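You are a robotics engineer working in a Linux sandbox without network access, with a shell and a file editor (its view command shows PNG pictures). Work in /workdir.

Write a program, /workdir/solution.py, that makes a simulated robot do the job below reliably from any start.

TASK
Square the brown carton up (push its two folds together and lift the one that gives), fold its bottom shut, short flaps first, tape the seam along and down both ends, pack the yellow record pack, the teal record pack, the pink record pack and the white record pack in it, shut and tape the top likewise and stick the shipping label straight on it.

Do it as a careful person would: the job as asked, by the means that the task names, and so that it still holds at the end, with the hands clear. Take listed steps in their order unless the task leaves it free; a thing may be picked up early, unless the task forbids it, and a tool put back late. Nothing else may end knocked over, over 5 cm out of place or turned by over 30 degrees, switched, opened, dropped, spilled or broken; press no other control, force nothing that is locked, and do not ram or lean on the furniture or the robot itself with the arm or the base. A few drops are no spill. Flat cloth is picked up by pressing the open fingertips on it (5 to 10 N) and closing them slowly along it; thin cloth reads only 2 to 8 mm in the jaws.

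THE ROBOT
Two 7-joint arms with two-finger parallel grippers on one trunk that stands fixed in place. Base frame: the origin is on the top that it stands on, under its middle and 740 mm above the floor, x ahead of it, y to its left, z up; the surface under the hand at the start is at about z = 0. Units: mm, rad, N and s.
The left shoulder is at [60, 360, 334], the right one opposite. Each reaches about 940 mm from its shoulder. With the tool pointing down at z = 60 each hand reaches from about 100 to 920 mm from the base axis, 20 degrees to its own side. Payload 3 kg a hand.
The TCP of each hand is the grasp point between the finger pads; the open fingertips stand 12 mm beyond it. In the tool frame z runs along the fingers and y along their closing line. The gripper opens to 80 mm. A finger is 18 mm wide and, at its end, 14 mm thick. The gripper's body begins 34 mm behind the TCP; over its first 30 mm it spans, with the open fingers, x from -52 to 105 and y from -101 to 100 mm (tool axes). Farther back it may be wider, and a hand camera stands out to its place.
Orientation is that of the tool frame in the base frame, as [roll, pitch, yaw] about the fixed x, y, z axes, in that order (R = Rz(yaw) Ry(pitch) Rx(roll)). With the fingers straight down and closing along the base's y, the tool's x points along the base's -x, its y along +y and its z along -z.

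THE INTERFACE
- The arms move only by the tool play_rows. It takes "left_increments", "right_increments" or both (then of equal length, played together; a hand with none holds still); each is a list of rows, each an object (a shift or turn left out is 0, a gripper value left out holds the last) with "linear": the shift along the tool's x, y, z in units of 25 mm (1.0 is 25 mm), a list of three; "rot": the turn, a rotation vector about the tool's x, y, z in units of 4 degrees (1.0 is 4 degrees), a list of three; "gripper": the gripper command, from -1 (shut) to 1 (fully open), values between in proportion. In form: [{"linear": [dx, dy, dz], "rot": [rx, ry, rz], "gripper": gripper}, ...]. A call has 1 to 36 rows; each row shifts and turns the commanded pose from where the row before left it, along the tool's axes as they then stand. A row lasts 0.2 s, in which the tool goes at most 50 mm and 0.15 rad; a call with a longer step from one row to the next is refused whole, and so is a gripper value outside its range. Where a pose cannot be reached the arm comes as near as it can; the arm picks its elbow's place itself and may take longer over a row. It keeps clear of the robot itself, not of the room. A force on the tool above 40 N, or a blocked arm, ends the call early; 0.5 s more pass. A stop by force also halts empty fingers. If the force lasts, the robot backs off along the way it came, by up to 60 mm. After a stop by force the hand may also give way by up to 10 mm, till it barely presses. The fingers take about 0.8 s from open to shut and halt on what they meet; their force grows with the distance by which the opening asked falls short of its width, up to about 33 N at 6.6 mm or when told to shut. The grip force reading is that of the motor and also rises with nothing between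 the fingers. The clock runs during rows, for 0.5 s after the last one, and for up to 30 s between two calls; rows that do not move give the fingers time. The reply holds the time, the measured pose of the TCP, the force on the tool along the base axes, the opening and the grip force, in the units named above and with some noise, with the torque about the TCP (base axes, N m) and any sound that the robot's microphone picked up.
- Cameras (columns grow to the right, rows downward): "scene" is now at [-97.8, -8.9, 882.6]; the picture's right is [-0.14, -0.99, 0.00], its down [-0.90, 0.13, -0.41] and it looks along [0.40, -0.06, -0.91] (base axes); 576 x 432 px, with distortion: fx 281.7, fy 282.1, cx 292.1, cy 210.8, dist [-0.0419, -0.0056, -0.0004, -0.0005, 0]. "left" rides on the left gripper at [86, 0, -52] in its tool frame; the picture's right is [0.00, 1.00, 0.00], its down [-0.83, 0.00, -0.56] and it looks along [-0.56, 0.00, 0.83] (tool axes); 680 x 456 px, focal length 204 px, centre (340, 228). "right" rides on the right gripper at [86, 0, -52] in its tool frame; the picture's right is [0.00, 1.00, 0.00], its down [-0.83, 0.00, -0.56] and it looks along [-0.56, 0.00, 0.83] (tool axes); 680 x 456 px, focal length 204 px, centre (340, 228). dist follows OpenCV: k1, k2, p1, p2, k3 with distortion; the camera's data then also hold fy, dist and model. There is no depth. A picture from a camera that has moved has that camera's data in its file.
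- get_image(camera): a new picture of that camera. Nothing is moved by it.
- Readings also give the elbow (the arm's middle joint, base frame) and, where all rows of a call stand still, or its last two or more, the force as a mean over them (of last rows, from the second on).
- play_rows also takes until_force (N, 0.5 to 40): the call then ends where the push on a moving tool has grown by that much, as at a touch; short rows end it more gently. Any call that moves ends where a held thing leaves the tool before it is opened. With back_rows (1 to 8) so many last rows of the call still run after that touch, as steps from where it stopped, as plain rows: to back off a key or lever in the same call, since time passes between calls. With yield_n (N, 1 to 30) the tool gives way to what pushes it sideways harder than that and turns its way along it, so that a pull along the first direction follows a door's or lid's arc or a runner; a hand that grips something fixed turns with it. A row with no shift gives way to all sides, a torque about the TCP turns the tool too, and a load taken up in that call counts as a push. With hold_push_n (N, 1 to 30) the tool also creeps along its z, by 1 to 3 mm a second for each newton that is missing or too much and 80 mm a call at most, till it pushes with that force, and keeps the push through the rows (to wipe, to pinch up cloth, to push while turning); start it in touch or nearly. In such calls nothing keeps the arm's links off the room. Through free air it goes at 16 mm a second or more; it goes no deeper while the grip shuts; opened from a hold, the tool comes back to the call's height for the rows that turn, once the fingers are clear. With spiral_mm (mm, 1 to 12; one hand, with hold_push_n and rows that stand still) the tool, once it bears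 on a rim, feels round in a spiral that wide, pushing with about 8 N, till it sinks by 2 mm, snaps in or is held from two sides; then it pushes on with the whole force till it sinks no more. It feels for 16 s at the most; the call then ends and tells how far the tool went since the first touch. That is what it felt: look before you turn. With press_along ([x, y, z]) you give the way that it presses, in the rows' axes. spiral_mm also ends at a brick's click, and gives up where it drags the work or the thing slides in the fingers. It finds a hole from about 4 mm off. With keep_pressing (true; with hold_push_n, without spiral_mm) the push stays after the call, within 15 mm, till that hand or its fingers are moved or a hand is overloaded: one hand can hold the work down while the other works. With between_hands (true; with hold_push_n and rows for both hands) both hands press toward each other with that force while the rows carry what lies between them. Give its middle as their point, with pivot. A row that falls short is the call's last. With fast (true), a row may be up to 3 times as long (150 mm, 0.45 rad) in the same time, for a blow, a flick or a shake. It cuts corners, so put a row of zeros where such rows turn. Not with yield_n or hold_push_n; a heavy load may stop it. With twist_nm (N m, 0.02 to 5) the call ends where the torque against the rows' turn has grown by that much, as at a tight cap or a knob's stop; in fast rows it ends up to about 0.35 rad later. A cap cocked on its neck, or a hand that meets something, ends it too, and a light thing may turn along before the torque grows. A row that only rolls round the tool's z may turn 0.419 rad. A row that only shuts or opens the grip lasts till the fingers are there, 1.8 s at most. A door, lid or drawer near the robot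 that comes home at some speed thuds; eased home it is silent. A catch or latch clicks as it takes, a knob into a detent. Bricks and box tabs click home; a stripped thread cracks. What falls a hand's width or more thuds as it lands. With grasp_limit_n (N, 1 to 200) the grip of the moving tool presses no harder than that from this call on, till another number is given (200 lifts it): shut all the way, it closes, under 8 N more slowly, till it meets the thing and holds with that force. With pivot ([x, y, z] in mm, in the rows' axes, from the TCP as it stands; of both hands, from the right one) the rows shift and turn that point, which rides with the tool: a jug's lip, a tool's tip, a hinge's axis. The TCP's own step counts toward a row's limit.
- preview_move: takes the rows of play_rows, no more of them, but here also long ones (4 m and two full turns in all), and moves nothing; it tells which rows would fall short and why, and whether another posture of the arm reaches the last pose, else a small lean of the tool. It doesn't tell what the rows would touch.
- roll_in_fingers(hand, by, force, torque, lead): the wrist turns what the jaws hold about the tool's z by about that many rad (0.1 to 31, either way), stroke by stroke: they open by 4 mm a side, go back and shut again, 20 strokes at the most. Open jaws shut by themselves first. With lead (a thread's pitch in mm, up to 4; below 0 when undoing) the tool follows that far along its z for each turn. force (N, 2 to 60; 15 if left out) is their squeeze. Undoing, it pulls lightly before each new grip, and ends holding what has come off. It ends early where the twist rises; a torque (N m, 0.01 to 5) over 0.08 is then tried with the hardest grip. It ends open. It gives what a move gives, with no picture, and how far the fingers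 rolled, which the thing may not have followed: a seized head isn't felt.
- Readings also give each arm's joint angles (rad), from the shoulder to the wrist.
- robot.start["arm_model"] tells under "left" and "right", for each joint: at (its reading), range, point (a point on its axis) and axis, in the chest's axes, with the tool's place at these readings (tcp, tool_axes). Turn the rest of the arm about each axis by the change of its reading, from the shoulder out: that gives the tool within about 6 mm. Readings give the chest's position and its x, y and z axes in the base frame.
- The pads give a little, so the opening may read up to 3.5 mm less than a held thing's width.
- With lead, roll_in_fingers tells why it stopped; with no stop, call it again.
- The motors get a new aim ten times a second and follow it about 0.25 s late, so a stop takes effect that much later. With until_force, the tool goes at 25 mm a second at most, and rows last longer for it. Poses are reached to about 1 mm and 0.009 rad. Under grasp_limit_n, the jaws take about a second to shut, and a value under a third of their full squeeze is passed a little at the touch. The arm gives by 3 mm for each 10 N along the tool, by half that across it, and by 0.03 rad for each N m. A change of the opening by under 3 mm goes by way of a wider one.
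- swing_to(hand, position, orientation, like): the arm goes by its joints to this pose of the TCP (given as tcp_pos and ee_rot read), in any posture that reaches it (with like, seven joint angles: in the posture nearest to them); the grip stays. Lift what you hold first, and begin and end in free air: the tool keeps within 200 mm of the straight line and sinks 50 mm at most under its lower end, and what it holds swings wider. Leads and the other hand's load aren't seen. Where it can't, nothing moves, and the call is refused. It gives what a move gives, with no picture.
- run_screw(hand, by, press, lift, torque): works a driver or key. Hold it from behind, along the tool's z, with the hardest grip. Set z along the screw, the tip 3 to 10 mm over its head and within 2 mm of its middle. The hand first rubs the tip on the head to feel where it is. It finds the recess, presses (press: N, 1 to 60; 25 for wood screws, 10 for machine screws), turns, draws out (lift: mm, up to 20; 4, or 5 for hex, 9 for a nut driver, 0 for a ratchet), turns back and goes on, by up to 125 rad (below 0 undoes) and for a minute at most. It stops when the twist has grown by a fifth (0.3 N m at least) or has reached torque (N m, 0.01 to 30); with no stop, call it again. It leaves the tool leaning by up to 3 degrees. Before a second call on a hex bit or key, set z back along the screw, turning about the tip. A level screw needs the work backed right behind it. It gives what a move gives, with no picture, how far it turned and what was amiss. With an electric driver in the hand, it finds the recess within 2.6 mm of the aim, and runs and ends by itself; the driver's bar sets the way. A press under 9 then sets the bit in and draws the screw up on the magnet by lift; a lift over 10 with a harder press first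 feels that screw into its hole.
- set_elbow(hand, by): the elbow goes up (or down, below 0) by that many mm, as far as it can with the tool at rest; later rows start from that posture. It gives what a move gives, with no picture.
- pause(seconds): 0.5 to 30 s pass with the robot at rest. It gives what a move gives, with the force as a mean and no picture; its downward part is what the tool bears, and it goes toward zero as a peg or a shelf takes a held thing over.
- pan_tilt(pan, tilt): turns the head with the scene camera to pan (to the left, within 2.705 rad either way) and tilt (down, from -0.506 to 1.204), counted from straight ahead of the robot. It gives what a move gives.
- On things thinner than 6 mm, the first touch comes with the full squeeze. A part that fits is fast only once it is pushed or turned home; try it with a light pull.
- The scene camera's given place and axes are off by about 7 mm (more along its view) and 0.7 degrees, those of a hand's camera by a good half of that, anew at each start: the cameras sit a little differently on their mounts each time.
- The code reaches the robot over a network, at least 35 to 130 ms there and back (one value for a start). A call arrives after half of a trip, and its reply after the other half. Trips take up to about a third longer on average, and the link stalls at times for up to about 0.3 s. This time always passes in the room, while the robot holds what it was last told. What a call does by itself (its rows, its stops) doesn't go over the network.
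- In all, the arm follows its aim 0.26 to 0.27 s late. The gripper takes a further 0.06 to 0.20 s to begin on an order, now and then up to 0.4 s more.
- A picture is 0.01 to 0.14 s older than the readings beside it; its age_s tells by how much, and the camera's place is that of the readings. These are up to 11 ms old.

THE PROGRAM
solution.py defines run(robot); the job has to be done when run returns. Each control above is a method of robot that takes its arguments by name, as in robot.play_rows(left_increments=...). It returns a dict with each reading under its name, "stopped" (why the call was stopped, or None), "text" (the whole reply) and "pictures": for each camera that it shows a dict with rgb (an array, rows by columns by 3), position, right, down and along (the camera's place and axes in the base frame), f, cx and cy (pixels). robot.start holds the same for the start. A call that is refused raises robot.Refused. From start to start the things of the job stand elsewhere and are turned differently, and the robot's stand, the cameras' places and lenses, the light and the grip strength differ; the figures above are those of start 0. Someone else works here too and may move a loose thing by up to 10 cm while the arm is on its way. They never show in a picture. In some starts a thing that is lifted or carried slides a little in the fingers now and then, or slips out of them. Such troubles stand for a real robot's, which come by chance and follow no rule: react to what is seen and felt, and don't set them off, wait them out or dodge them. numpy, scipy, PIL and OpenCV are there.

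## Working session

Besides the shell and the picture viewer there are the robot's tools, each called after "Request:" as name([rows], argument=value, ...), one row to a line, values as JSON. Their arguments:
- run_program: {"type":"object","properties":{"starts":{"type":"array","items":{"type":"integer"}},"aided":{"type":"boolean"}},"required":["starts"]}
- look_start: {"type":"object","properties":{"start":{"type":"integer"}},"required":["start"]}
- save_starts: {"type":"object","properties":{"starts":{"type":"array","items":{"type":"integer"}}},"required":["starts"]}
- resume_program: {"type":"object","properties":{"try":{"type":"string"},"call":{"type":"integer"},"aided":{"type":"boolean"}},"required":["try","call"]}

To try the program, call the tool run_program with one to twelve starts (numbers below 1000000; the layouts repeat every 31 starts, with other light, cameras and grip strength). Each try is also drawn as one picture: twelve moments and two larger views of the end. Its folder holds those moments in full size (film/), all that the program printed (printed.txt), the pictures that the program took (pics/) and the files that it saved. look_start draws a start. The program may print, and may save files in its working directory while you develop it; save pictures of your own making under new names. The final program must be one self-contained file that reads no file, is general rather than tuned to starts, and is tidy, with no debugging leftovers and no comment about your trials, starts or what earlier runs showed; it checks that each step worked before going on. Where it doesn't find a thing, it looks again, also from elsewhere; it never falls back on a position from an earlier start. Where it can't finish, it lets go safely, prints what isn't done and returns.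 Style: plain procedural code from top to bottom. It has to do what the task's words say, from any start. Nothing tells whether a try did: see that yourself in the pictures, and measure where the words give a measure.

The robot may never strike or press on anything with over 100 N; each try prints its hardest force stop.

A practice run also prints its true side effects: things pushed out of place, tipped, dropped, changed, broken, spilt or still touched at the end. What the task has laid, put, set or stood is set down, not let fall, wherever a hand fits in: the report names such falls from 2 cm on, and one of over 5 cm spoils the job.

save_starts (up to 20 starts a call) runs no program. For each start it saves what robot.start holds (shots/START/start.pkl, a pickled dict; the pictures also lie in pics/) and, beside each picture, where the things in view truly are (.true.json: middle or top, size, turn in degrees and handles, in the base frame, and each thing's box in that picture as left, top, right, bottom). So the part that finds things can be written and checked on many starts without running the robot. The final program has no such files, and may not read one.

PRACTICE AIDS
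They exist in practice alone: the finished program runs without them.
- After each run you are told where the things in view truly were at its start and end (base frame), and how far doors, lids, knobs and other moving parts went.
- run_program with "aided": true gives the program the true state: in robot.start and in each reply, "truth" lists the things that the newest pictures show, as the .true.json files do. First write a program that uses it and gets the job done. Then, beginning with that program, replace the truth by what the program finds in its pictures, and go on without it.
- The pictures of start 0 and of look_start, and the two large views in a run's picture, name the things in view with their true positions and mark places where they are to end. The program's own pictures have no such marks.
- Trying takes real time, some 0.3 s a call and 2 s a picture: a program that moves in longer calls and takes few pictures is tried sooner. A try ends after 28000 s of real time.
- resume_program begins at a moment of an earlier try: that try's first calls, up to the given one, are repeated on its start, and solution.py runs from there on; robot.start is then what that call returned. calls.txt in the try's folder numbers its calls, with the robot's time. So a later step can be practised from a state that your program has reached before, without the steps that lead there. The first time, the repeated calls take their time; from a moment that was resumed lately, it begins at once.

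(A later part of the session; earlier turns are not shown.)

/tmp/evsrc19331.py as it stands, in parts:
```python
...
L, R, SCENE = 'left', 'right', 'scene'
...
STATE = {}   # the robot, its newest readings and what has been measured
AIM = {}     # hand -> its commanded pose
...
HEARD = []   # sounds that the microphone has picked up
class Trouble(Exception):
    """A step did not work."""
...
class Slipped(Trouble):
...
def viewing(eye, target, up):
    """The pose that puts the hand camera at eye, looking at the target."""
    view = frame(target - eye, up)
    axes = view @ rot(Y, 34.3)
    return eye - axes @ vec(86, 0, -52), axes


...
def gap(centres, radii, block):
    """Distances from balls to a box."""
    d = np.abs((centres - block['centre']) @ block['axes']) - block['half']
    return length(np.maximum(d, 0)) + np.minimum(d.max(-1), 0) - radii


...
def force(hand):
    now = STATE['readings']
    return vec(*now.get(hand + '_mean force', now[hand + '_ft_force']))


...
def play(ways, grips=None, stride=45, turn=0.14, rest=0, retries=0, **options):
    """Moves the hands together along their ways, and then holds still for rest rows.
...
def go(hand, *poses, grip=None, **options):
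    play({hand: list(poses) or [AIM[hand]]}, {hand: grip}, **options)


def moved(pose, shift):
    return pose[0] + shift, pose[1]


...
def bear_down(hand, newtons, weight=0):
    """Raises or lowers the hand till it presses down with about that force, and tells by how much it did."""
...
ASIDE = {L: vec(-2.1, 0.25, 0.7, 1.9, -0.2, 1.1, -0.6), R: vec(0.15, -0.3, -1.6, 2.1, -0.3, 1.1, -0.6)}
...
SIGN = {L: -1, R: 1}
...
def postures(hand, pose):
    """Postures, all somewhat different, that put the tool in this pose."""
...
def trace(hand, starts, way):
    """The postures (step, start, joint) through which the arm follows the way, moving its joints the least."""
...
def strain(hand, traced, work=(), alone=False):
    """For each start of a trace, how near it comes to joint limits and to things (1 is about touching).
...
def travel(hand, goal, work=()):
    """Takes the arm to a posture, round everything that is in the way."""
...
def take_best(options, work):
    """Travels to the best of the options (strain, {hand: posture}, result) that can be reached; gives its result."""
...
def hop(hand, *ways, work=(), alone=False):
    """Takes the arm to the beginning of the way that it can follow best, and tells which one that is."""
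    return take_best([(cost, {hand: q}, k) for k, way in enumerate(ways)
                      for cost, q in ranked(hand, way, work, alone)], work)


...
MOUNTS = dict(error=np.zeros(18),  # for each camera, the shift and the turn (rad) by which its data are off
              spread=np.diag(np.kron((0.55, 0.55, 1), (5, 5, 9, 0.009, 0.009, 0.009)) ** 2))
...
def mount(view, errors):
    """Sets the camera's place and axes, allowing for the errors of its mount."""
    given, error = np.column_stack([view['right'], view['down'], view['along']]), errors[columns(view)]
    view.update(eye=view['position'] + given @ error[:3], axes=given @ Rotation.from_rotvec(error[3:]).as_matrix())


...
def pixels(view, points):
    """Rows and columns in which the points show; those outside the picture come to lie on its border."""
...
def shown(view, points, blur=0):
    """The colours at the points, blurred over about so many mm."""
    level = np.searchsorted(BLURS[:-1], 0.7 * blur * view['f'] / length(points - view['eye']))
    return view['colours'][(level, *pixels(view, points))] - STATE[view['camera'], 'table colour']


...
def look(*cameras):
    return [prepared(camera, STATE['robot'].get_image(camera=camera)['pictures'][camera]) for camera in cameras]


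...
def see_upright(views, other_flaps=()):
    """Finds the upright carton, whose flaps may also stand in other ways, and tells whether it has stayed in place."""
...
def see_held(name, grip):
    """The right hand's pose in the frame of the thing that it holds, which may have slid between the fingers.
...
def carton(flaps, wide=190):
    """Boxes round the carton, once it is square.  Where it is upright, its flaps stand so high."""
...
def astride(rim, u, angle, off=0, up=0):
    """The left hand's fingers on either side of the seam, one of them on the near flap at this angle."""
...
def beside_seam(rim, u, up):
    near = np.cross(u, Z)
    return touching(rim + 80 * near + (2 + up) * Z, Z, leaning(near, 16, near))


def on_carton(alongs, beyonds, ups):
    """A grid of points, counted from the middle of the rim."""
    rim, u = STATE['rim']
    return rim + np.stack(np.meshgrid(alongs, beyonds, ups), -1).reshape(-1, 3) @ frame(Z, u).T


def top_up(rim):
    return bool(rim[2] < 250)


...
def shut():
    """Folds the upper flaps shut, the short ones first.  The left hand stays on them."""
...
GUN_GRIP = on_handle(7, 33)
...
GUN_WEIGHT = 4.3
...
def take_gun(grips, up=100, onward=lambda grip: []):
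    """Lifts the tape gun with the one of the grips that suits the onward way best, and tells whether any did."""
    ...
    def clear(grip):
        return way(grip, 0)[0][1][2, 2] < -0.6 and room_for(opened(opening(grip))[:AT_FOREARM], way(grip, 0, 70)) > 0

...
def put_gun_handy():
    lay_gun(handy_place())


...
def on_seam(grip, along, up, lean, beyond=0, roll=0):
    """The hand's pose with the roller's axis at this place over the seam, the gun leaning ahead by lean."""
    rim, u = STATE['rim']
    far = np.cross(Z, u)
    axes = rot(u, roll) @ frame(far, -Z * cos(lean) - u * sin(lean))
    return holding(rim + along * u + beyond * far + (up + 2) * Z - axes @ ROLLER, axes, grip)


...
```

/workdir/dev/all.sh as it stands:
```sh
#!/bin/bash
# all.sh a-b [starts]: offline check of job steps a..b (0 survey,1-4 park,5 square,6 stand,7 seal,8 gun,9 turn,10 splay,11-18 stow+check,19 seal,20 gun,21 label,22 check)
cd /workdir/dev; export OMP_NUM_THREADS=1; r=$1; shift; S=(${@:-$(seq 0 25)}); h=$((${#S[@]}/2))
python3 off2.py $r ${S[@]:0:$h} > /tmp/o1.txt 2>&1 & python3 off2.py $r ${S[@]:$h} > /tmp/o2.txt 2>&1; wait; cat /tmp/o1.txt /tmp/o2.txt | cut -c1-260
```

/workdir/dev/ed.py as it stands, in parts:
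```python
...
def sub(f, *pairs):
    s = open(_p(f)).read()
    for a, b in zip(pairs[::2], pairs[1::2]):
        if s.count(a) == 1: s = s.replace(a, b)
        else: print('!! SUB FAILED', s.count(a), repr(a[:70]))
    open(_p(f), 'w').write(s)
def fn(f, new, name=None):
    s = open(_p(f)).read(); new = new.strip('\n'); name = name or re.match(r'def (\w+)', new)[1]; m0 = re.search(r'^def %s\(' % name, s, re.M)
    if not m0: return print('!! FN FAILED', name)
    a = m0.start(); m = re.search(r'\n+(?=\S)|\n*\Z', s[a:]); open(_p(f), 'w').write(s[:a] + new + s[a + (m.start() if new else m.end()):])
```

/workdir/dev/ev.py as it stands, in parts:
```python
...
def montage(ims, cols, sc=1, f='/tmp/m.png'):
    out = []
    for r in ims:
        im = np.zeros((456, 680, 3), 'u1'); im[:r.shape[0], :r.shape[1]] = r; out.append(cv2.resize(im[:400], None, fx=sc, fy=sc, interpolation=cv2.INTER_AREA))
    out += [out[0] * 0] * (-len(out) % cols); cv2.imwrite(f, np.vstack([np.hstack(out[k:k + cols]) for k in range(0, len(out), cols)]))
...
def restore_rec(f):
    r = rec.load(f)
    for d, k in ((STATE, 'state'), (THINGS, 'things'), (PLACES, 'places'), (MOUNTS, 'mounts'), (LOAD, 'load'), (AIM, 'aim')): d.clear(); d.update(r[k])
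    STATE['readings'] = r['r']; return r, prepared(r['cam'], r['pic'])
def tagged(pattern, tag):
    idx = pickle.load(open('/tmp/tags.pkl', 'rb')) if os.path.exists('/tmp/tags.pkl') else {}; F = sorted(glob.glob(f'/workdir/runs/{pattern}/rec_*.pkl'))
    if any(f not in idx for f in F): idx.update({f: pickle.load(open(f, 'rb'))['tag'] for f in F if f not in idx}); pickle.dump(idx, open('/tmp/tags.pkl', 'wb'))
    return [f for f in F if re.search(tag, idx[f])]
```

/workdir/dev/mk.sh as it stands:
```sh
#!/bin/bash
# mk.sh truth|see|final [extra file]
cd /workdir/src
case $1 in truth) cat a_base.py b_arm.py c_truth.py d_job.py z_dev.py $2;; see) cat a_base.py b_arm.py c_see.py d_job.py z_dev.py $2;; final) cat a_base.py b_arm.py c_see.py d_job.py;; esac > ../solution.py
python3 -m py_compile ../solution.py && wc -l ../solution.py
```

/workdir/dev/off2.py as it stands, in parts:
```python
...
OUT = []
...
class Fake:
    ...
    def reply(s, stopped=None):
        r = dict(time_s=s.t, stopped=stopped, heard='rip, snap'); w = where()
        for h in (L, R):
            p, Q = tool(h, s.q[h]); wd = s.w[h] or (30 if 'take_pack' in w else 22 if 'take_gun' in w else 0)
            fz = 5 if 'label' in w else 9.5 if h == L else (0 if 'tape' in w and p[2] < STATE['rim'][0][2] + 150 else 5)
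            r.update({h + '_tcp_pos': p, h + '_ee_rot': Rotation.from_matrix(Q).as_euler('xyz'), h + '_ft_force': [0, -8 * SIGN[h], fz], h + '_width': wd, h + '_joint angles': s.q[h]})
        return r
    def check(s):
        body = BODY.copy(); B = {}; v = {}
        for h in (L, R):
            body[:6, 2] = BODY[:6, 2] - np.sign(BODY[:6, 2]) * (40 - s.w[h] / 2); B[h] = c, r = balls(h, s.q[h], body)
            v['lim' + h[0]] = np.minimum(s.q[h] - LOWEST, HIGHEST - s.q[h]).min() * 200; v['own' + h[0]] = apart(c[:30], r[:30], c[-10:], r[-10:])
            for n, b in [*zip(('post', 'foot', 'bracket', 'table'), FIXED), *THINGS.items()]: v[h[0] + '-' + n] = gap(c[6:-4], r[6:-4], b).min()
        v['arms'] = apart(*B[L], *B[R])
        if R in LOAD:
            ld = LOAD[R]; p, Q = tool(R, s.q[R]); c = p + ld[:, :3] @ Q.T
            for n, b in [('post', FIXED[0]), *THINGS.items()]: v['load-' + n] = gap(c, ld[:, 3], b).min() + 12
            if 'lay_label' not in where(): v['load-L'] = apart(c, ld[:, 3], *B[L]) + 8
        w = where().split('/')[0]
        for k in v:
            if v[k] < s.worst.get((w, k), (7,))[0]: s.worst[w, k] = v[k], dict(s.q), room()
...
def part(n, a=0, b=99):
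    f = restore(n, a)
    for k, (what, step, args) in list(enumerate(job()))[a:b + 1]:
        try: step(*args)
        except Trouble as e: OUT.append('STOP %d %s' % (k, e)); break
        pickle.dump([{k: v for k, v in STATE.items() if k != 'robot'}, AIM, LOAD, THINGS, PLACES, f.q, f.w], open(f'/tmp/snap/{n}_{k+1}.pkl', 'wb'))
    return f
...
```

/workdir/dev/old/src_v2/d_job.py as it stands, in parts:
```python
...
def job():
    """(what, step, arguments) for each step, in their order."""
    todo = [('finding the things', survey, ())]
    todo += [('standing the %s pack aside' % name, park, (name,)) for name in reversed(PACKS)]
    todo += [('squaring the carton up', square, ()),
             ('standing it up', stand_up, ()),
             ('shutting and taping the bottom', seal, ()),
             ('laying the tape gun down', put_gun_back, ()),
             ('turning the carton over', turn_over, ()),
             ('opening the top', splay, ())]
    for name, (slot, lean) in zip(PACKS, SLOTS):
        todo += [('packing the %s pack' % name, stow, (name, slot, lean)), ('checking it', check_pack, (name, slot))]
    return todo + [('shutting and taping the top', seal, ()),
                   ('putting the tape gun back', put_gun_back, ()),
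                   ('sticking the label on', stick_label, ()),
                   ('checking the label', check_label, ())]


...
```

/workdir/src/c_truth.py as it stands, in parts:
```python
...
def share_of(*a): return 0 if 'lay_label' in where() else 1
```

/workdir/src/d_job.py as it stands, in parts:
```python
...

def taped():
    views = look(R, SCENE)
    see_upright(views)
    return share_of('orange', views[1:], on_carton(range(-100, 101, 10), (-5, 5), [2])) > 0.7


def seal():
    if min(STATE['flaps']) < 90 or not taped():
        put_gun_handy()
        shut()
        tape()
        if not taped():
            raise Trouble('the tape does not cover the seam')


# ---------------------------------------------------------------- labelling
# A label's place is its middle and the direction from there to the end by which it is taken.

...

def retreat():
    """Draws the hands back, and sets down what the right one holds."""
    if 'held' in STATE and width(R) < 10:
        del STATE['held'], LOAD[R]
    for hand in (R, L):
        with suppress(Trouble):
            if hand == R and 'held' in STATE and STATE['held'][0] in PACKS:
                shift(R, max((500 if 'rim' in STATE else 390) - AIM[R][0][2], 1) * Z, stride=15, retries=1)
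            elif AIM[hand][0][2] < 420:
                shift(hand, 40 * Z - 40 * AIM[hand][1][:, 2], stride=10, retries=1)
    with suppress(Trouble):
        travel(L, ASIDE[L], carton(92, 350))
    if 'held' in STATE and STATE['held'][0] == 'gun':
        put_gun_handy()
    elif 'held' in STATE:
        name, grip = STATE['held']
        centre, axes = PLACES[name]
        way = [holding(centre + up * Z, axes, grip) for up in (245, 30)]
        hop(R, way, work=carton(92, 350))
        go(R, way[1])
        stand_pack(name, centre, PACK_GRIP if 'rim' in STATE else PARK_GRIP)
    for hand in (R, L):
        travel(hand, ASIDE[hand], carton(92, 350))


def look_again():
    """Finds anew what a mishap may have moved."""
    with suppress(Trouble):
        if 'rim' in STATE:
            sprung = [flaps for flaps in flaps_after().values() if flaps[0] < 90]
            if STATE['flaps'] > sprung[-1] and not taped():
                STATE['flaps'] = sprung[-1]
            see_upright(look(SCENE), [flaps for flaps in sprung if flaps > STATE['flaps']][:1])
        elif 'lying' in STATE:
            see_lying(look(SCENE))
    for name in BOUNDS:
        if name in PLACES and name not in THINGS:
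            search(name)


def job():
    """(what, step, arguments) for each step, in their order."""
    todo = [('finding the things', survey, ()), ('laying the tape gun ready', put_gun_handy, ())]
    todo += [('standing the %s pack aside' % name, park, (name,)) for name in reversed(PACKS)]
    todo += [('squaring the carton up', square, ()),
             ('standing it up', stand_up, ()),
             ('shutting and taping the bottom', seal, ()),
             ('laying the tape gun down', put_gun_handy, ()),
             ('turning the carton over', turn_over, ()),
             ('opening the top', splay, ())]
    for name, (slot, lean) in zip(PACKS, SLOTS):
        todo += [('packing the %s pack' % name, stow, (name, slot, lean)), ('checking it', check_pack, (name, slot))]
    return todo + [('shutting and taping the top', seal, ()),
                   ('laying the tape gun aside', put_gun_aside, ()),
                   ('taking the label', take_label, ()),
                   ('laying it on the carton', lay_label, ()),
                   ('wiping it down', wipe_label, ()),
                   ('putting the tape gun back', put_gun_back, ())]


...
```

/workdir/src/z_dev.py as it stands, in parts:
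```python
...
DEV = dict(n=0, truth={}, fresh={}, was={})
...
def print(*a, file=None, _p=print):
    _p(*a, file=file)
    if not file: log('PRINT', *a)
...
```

View /tmp/m.png

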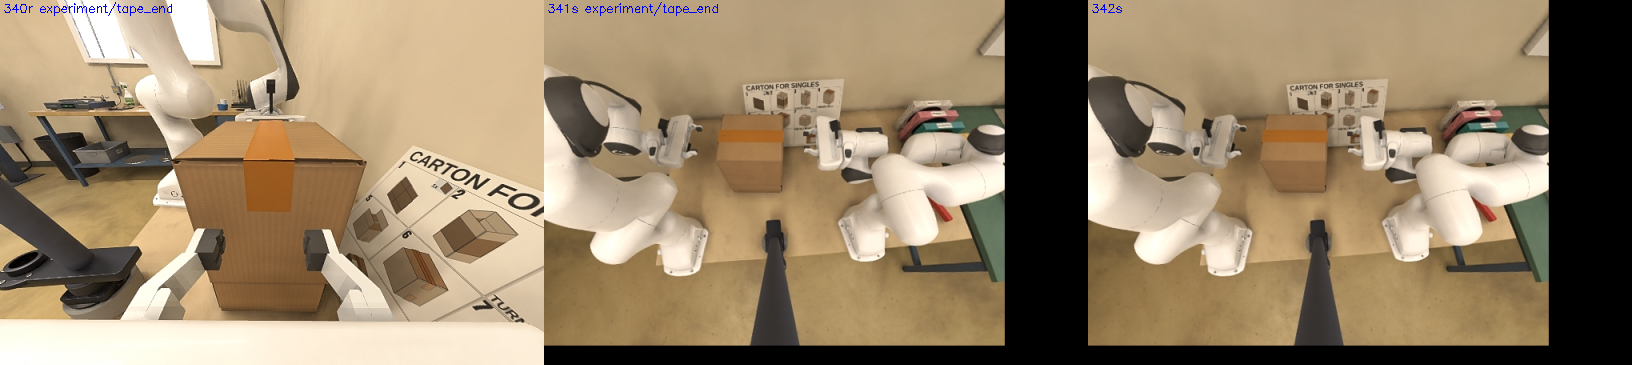

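```bash
cd /workdir/dev
cat > /tmp/t.py <<'E'
from ev import *
for f in tagged('092_start161','tape_end'):
    r,v=restore_rec(f); mount(v,MOUNTS['error']); side={L:-1,R:1,SCENE:0}[r['cam']]
    def sh(p): return '%d'%min(9,10*share_of('orange',[v],p))
    print(r['cam'], 'seam',''.join(sh(on_carton([a],range(-15,16,5),[2])) for a in range(-110,111,5)))
    if side: print(' end',''.join(sh(on_carton([108*side],range(-15,16,5),[-h])) for h in range(0,90,2)), 'across', ''.join(sh(on_carton([108*side],[b],[-20,-30,-40])) for b in range(-40,41,2)))
E
PYTHONPATH=. python /tmp/t.py; cat ed.py; cat ../src/c_truth.py; cat why.py
```

```text
import re
def _p(f): return f if f.startswith('/') else '/workdir/src/' + f + '.py'
def sub(f, *pairs):
    s = open(_p(f)).read()
    for a, b in zip(pairs[::2], pairs[1::2]):
        if s.count(a) == 1: s = s.replace(a, b)
        else: print('!! SUB FAILED', s.count(a), repr(a[:70]))
    open(_p(f), 'w').write(s)
def fn(f, new, name=None):
    s = open(_p(f)).read(); new = new.strip('\n'); name = name or re.match(r'def (\w+)', new)[1]; m0 = re.search(r'^def %s\(' % name, s, re.M)
    if not m0: return print('!! FN FAILED', name)
    a = m0.start(); m = re.search(r'\n+(?=\S)|\n*\Z', s[a:]); open(_p(f), 'w').write(s[:a] + new + s[a + (m.start() if new else m.end()):])
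_t = open('/workdir/src/c_see.py').read(); exec(_t)
def look(*cameras): return [None for c in cameras]
def see_fingers(v): pass
def see_table(v): STATE['table'] = vec(*DEV['table'], 0); THINGS['wall'] = box(STATE['table'] + vec(50, 650, 300), (100, 3000, 1500))
def see(name, views, anywhere=False):
    if name in PLACES: note(name, PLACES[name]); return True
    t = DEV['truth'][dict(leaflet='leaflet', gun='red tape gun', carton='brown carton inside', feeder='shipping label').get(name, name + ' record pack')]; Q = rot(Z, t['yaw']); c = vec(*t.get('centre', t.get('top'))[:2], LIES[name][0])
    note(name, dict(leaflet=(c - 21.4 * Q[:, 1], Q), carton=(c + Q @ vec(90, 96.5, 0), Q), feeder=(c, rot(Z, -90) @ Q)).get(name, (c, Q))); return True
def see_lying(v): return True
def see_upright(v, o=()): return True
def see_held(n, grip, margin=0): return grip
def see_label(v, m, f, held): return m, 0
def share_of(*a): return 0 if 'lay_label' in where() else 1
import sys; A=sys.argv[1:]; sys.argv=['x']
exec(open('/workdir/dev/off2.py').read())
_strain = strain
def strain(*a, **k):
    c = _strain(*a, **k); i = np.argmin(c)
    if c[i] > float(A[1]): print('  ', where()[-40:], a[0], '%.2f' % c[i], a[1][0, i], a[1][-1, i], ' '.join('%s%d' % (n[:2], v[i]) for n, v in parts(*a, **k).items()))
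    return c
V = []
for n in map(int, A[2:]):
    f = part(n, int(A[0]), int(A[0])); w = {k: v for k, v in f.worst.items() if v[0] < HUSH.get(k[1], 99)}
    print(n, OUT, {k[1]: round(v[0]) for k, v in w.items()}, corner()[:2])
    if w: v = min(w.values(), key=lambda v: v[0]); V.append((v[1], v[2] + carton(2)))
if V: views(V[:3])Traceback (most recent call last):
  File "/tmp/t.py", line 1, in <module>
    from ev import *
  File "/workdir/dev/ev.py", line 2, in <module>
    import rec
  File "/workdir/dev/rec.py", line 1, in <module>
    import pickle, glob, cv2, numpy as np
ModuleNotFoundError: No module named 'cv2'
```

```bash
cd /workdir/dev; cp /tmp/t.py _t.py; python _t.py
```

```text
left seam 999999999999999999999999999999999999999999950
 end 999999999999999999999999999999900000000000000 across 00000000999999999999999999999999960000000
right seam 001489999999999999999999999999999999999999999
 end 999999999999999999999999999999970000000000000 across 00000000999999999999999999999999990000000
scene seam 599999999999999999999999999999999999999999990
```

```bash
cd /workdir/dev; cat > _e.py <<'E'
from ed import *
fn('d_job', '''
def roll_on(grip, stages, into, newtons, give, depth=0):
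    """Rolls the gun through the stages while it presses into the carton with about that force.

    The roller gives by so many mm a newton.  Tells how much deeper than the stages it had to be aimed at last.
    """
    for stage in stages:
        push = 0
        while push < 0.52 * newtons:
            if depth > 25 * give:
                raise Trouble('the roller does not bear on the carton')
            go(R, moved(on_seam(grip, *stage), depth * into), stride=4, turn=0.07, rest=2, retries=1)
            push = -(force(R) + GUN_WEIGHT * Z) @ into
            depth += give * np.clip(newtons - push, -3, 4)
    return depth


def tape():
    """Rolls tape up the left end, along the seam and down the right end, while the left hand holds the flaps."""
    def way(*stages):
        return [on_seam(grip, *stage) for stage in stages]

    see_upright(look(L, R, SCENE))
    (rim, u), grip = STATE['rim'], GUN_GRIP
    if not take_gun([grip]):
        raise Trouble('the tape gun does not lie handy')
    lead = way((230, 53, 10, 135, 21), (-60, 53, 10, 135, 21), (-122, 38, 7, 40), (-142, 5, 5), (-140, -60, 2))
    begun = lead + way((-118, -60, 2), (-118, 12, 2), (-96, 12, 2))
    starts, options = postures(R, lead[0]), []
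    for steep in (74, 68, 62, 56):  # the farther the gun leans on the right end, the less it pries the fingers apart
        traced = trace(R, starts, begun + way((70, 12, 51), (124, 8, 54), (120, -10, steep), (120, -62, steep),
                                              (118, -52, 40), (170, 0, 45)))
        costs = strain(R, traced, alone=True) + strain(R, trace(R, starts, begun)) + (74 - steep) / 60
        options += [(cost, {R: q}, steep) for cost, q in zip(costs, starts)]
    steep = take_best(options, carton(2))
    go(R, *lead[1:], stride=30, rest=2)
    grip = see_held(*STATE['held'])
    HEARD.clear()
    go(R, *way((-128, -60, 2)), stride=8)
    roll_on(grip, [(-113, up, 2) for up in range(-60, 0, 14)], u, 6, 1)
    go(R, *way((-114, 4, 2), (-112, 15, 2), (-96, 15, 2)), stride=4, retries=1)
    roll_on(grip, [(-96, 10, 2)], -Z, 7, 0.3)
    if 'rip' not in HEARD:
        raise Trouble('the tape does not come off the roll')
    go(L, astride(rim, u, 90, 12), beside_seam(rim, u, 12), stride=10)
    go(L, beside_seam(rim, u, -3), stride=2, rest=2, retries=1)
    bear_down(L, 14)
    roll_on(grip, [(along, 10, min(29 + along / 3, 51)) for along in range(-76, 105, 20)], -Z, 7, 0.3)
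    go(R, *way((113, 10, 52), (124, 8, 54), (128, 0, 56), (127, -10, steep)), stride=4, retries=1)
    depth = roll_on(grip, [(123, up, steep) for up in range(-10, -63, -13)], -u, 6, 0.45)
    HEARD.clear()
    for lean in (56, 50, *range(46, 35, -2)):  # tipping the gun back brings its blade onto the tape
        depth = roll_on(grip, [(124, -52, lean)], -u, 2.5, 0.8, depth)
        if 'snap' in HEARD:
            break
    else:
        raise Trouble('the tape is not cut')
    go(R, *way((135, -50, 45), (170, 0, 45)), stride=15)
    go(L, beside_seam(rim, u, 20), beside_seam(rim - 60 * u, u, 70))
    travel(L, ASIDE[L], carton(2))
''', 'tape')
fn('d_job', '''
def taped():
    """Looks at the seam and at both ends, and tells whether the tape runs over them without a gap."""
    def shows(views, along, up):
        return max(share_of('orange', [view], on_carton(along, range(-12, 13, 4), up)) for view in views) > 0.4

    rim, u = STATE['rim']
    for hand, side in SIGN.items():
        hop(hand, *([viewing(rim + 250 * side * u + 70 * Z, rim + 108 * side * u - 20 * Z, up)] for up in (Z, -Z)),
            work=carton(2))
    play({hand: [AIM[hand]] for hand in (L, R)}, {L: 80, R: 80}, rest=3)
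    left, right, _ = views = look(L, R, SCENE)
    see_upright(views)
    travel(L, ASIDE[L], carton(2))
    return (all(shows(views, along, 2) for along in range(-96, 97, 8))
            and all(shows([left], -108, up) and shows([right], 108, up) for up in range(-44, -7, 6)))
''')
fn('d_job', '''
def seal(put_gun_down):
    if min(STATE['flaps']) < 90 or not taped():
        put_gun_handy()
        shut()
        tape()
        put_gun_down()
        if not taped():
            raise Trouble('the tape does not cover the seam and both ends')
''')
sub('d_job', "if STATE['flaps'] > sprung[-1] and not taped():",
 "seam = on_carton(range(-100, 101, 10), (-5, 5), 2)\n            if STATE['flaps'] > sprung[-1] and share_of('orange', look(SCENE), seam) < 0.5:",
 "('shutting and taping the bottom', seal, ())", "('shutting and taping the bottom', seal, (put_gun_handy,))",
 "('shutting and taping the top', seal, ())", "('shutting and taping the top', seal, (put_gun_aside,))",
 "('putting the tape gun back', put_gun_back, ())]", "('putting the tape gun back', put_gun_back, ()),\n                   ('drawing the hands back', rest_arms, ())]",
 """    for hand in (R, L):
        travel(hand, ASIDE[hand], carton(92, 350))


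def look_again""", """    rest_arms()


def look_again""",
 "def retreat():", """def rest_arms():
    for hand in (R, L):
        travel(hand, ASIDE[hand], carton(92, 350))


def retreat():""")
sub('/workdir/dev/off2.py', "fz = 5 if 'label' in w else 9.5 if h == L else (0 if 'tape' in w and p[2] < STATE['rim'][0][2] + 150 else 5)",
 "fz = 5 if 'label' in w else (13.5 if 'tape' in w else 9.5) if h == L else (2.7 if 'tape' in w else 5); fy = -8 * SIGN[h]\n            if h == R and 'roll_on' in w:\n                fr = sys._getframe()\n                while fr.f_code.co_name != 'roll_on': fr = fr.f_back\n                fy = -fr.f_locals['newtons'] * np.sign(fr.f_locals['into'][1]); DEV['steep'] = fr.f_back.f_locals['steep']",
 "[0, -8 * SIGN[h], fz]", "[0, fy, fz]",
 "        pickle.dump([{k: v", "        if step is seal: OUT.append('steep%d' % DEV['steep'])\n        pickle.dump([{k: v")
E
python _e.py; ls /tmp/snap | wc -l; ls -la /tmp/snap/7_8.pkl /tmp/snap/7_20.pkl; sed -i "s/w = where().split('\/')\[0\]/w = where().split('\/')[0]/" off2.py; time ./all.sh 8-8 7 25 13 16; time ./all.sh 20-20 7 25 13 16
```

```text
676
-rw-r--r-- 1 agent agent 3249 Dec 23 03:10 /tmp/snap/7_20.pkl
-rw-r--r-- 1 agent agent 4823 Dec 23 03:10 /tmp/snap/7_8.pkl
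7 t243 cpu20 steep74 |
25 t235 cpu16 steep74 |
13 t240 cpu17 steep74 |
16 t238 cpu15 steep74 |
7 t255 cpu12 shut/hop_both:c1.03 steep68 | shut.over:r-leaflet=2 shut.hold:r-leaflet=2 shut.out:r-leaflet=4 shut.brace:r-leaflet=5 shut.rise:r-leaflet=4
25 t247 cpu12 steep74 |
13 t247 cpu13 steep74 |
16 t249 cpu11 steep74 |
real	0m37.265s
user	1m7.139s
sys	0m2.147s

real	0m25.745s
user	0m47.977s
sys	0m1.951s
```

```bash
cd /workdir/dev
cat > _t.py <<'E'
from ev import *
out={}
for f in tagged('0[78][578]_start*','turn_over/carry$|seal/taped$|attempt/taped$'):
    r,v=restore_rec(f); mount(v,MOUNTS['error']); side={L:-1,R:1,SCENE:0}[r['cam']]; top=top_up(STATE['rim'][0])
    if r['tag'].endswith('taped') and side or 'turn_over' in r['tag'] and (top or not side): continue
    def sh(a,h): return '%d'%min(9,10*share_of('orange',[v],on_carton(a,range(-12,13,4),h)))
    s=''.join(sh(108*side,h) for h in range(-44,-7,6)) if side else ''.join(sh(a,2) for a in range(-96,97,8))
    out.setdefault(f.split('/')[-2],[])
    if set(s)!={'9'}: out[f.split('/')[-2]].append('bt'[top]+'smr'[side] +':'+s)
print(len(out)); print('\n'.join(k+' '+' '.join(v) for k,v in out.items() if v))
E
OMP_NUM_THREADS=1 python _t.py; ./mk.sh see; (./all.sh 8-10 > /tmp/all.txt; ./all.sh 20-26 >> /tmp/all.txt) > /dev/null 2>&1 &
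```

```text
36
075_start125 bm:9554559
075_start133 bm:9100498
075_start137 bm:0000000
075_start138 bm:9998789
075_start142 bm:9999899 ts:9999999999999999999000029
075_start143 bm:0000000
075_start144 bm:0000000
078_start158 bm:0000099
078_start159 bm:9998899
078_start160 bm:9887789
078_start161 br:9000199 bm:0000000
078_start163 bs:9999999999999999999999019
078_start164 bs:9999999999999999999999000
078_start166 bs:9999999999999999999997000 bm:9877788
087_start193 bm:9998899
087_start200 bm:9889999
087_start202 ts:9999999999999999999500009
087_start206 bm:0000099
087_start209 bs:9999999999999999999995000 bm:0199999
2327 ../solution.py
```

```bash
cd /workdir/dev; cat > _t.py <<'E'
from ev import *
ims=[]
for run in ('075_start125','075_start133','078_start166','078_start158'):
  for f in tagged(run,'turn_over/carry$'):
    r,v=restore_rec(f); mount(v,MOUNTS['error'])
    if r['cam']!=R: continue
    im=v['rgb'][:,:,::-1].copy(); P=on_carton(108,range(-12,13,4),range(-44,-7,6))
    for a,b in zip(*pixels(v,P)): cv2.circle(im,(int(b),int(a)),1,(0,255,0),-1)
    print(run, shown(v,on_carton(108,[0,50],[-30]),2).round(2).tolist()); ims.append(im); break
montage(ims,4,.5)
E
OMP_NUM_THREADS=1 python _t.py
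```

```text
075_start125 [[-0.30000001192092896, 0.20999999344348907, 0.07999999821186066], [-0.05000000074505806, -0.09000000357627869, -0.14000000059604645]]
075_start133 [[0.03999999910593033, 0.12999999523162842, -0.07000000029802322], [0.27000001072883606, -0.10000000149011612, -0.1599999964237213]]
078_start166 [[-0.23000000417232513, 0.23000000417232513, 0.12999999523162842], [0.41999998688697815, -0.11999999731779099, -0.1899999976158142]]
078_start158 [[-0.30000001192092896, 0.09000000357627869, 0.09000000357627869], [-0.23999999463558197, -0.11999999731779099, -0.23999999463558197]]
```

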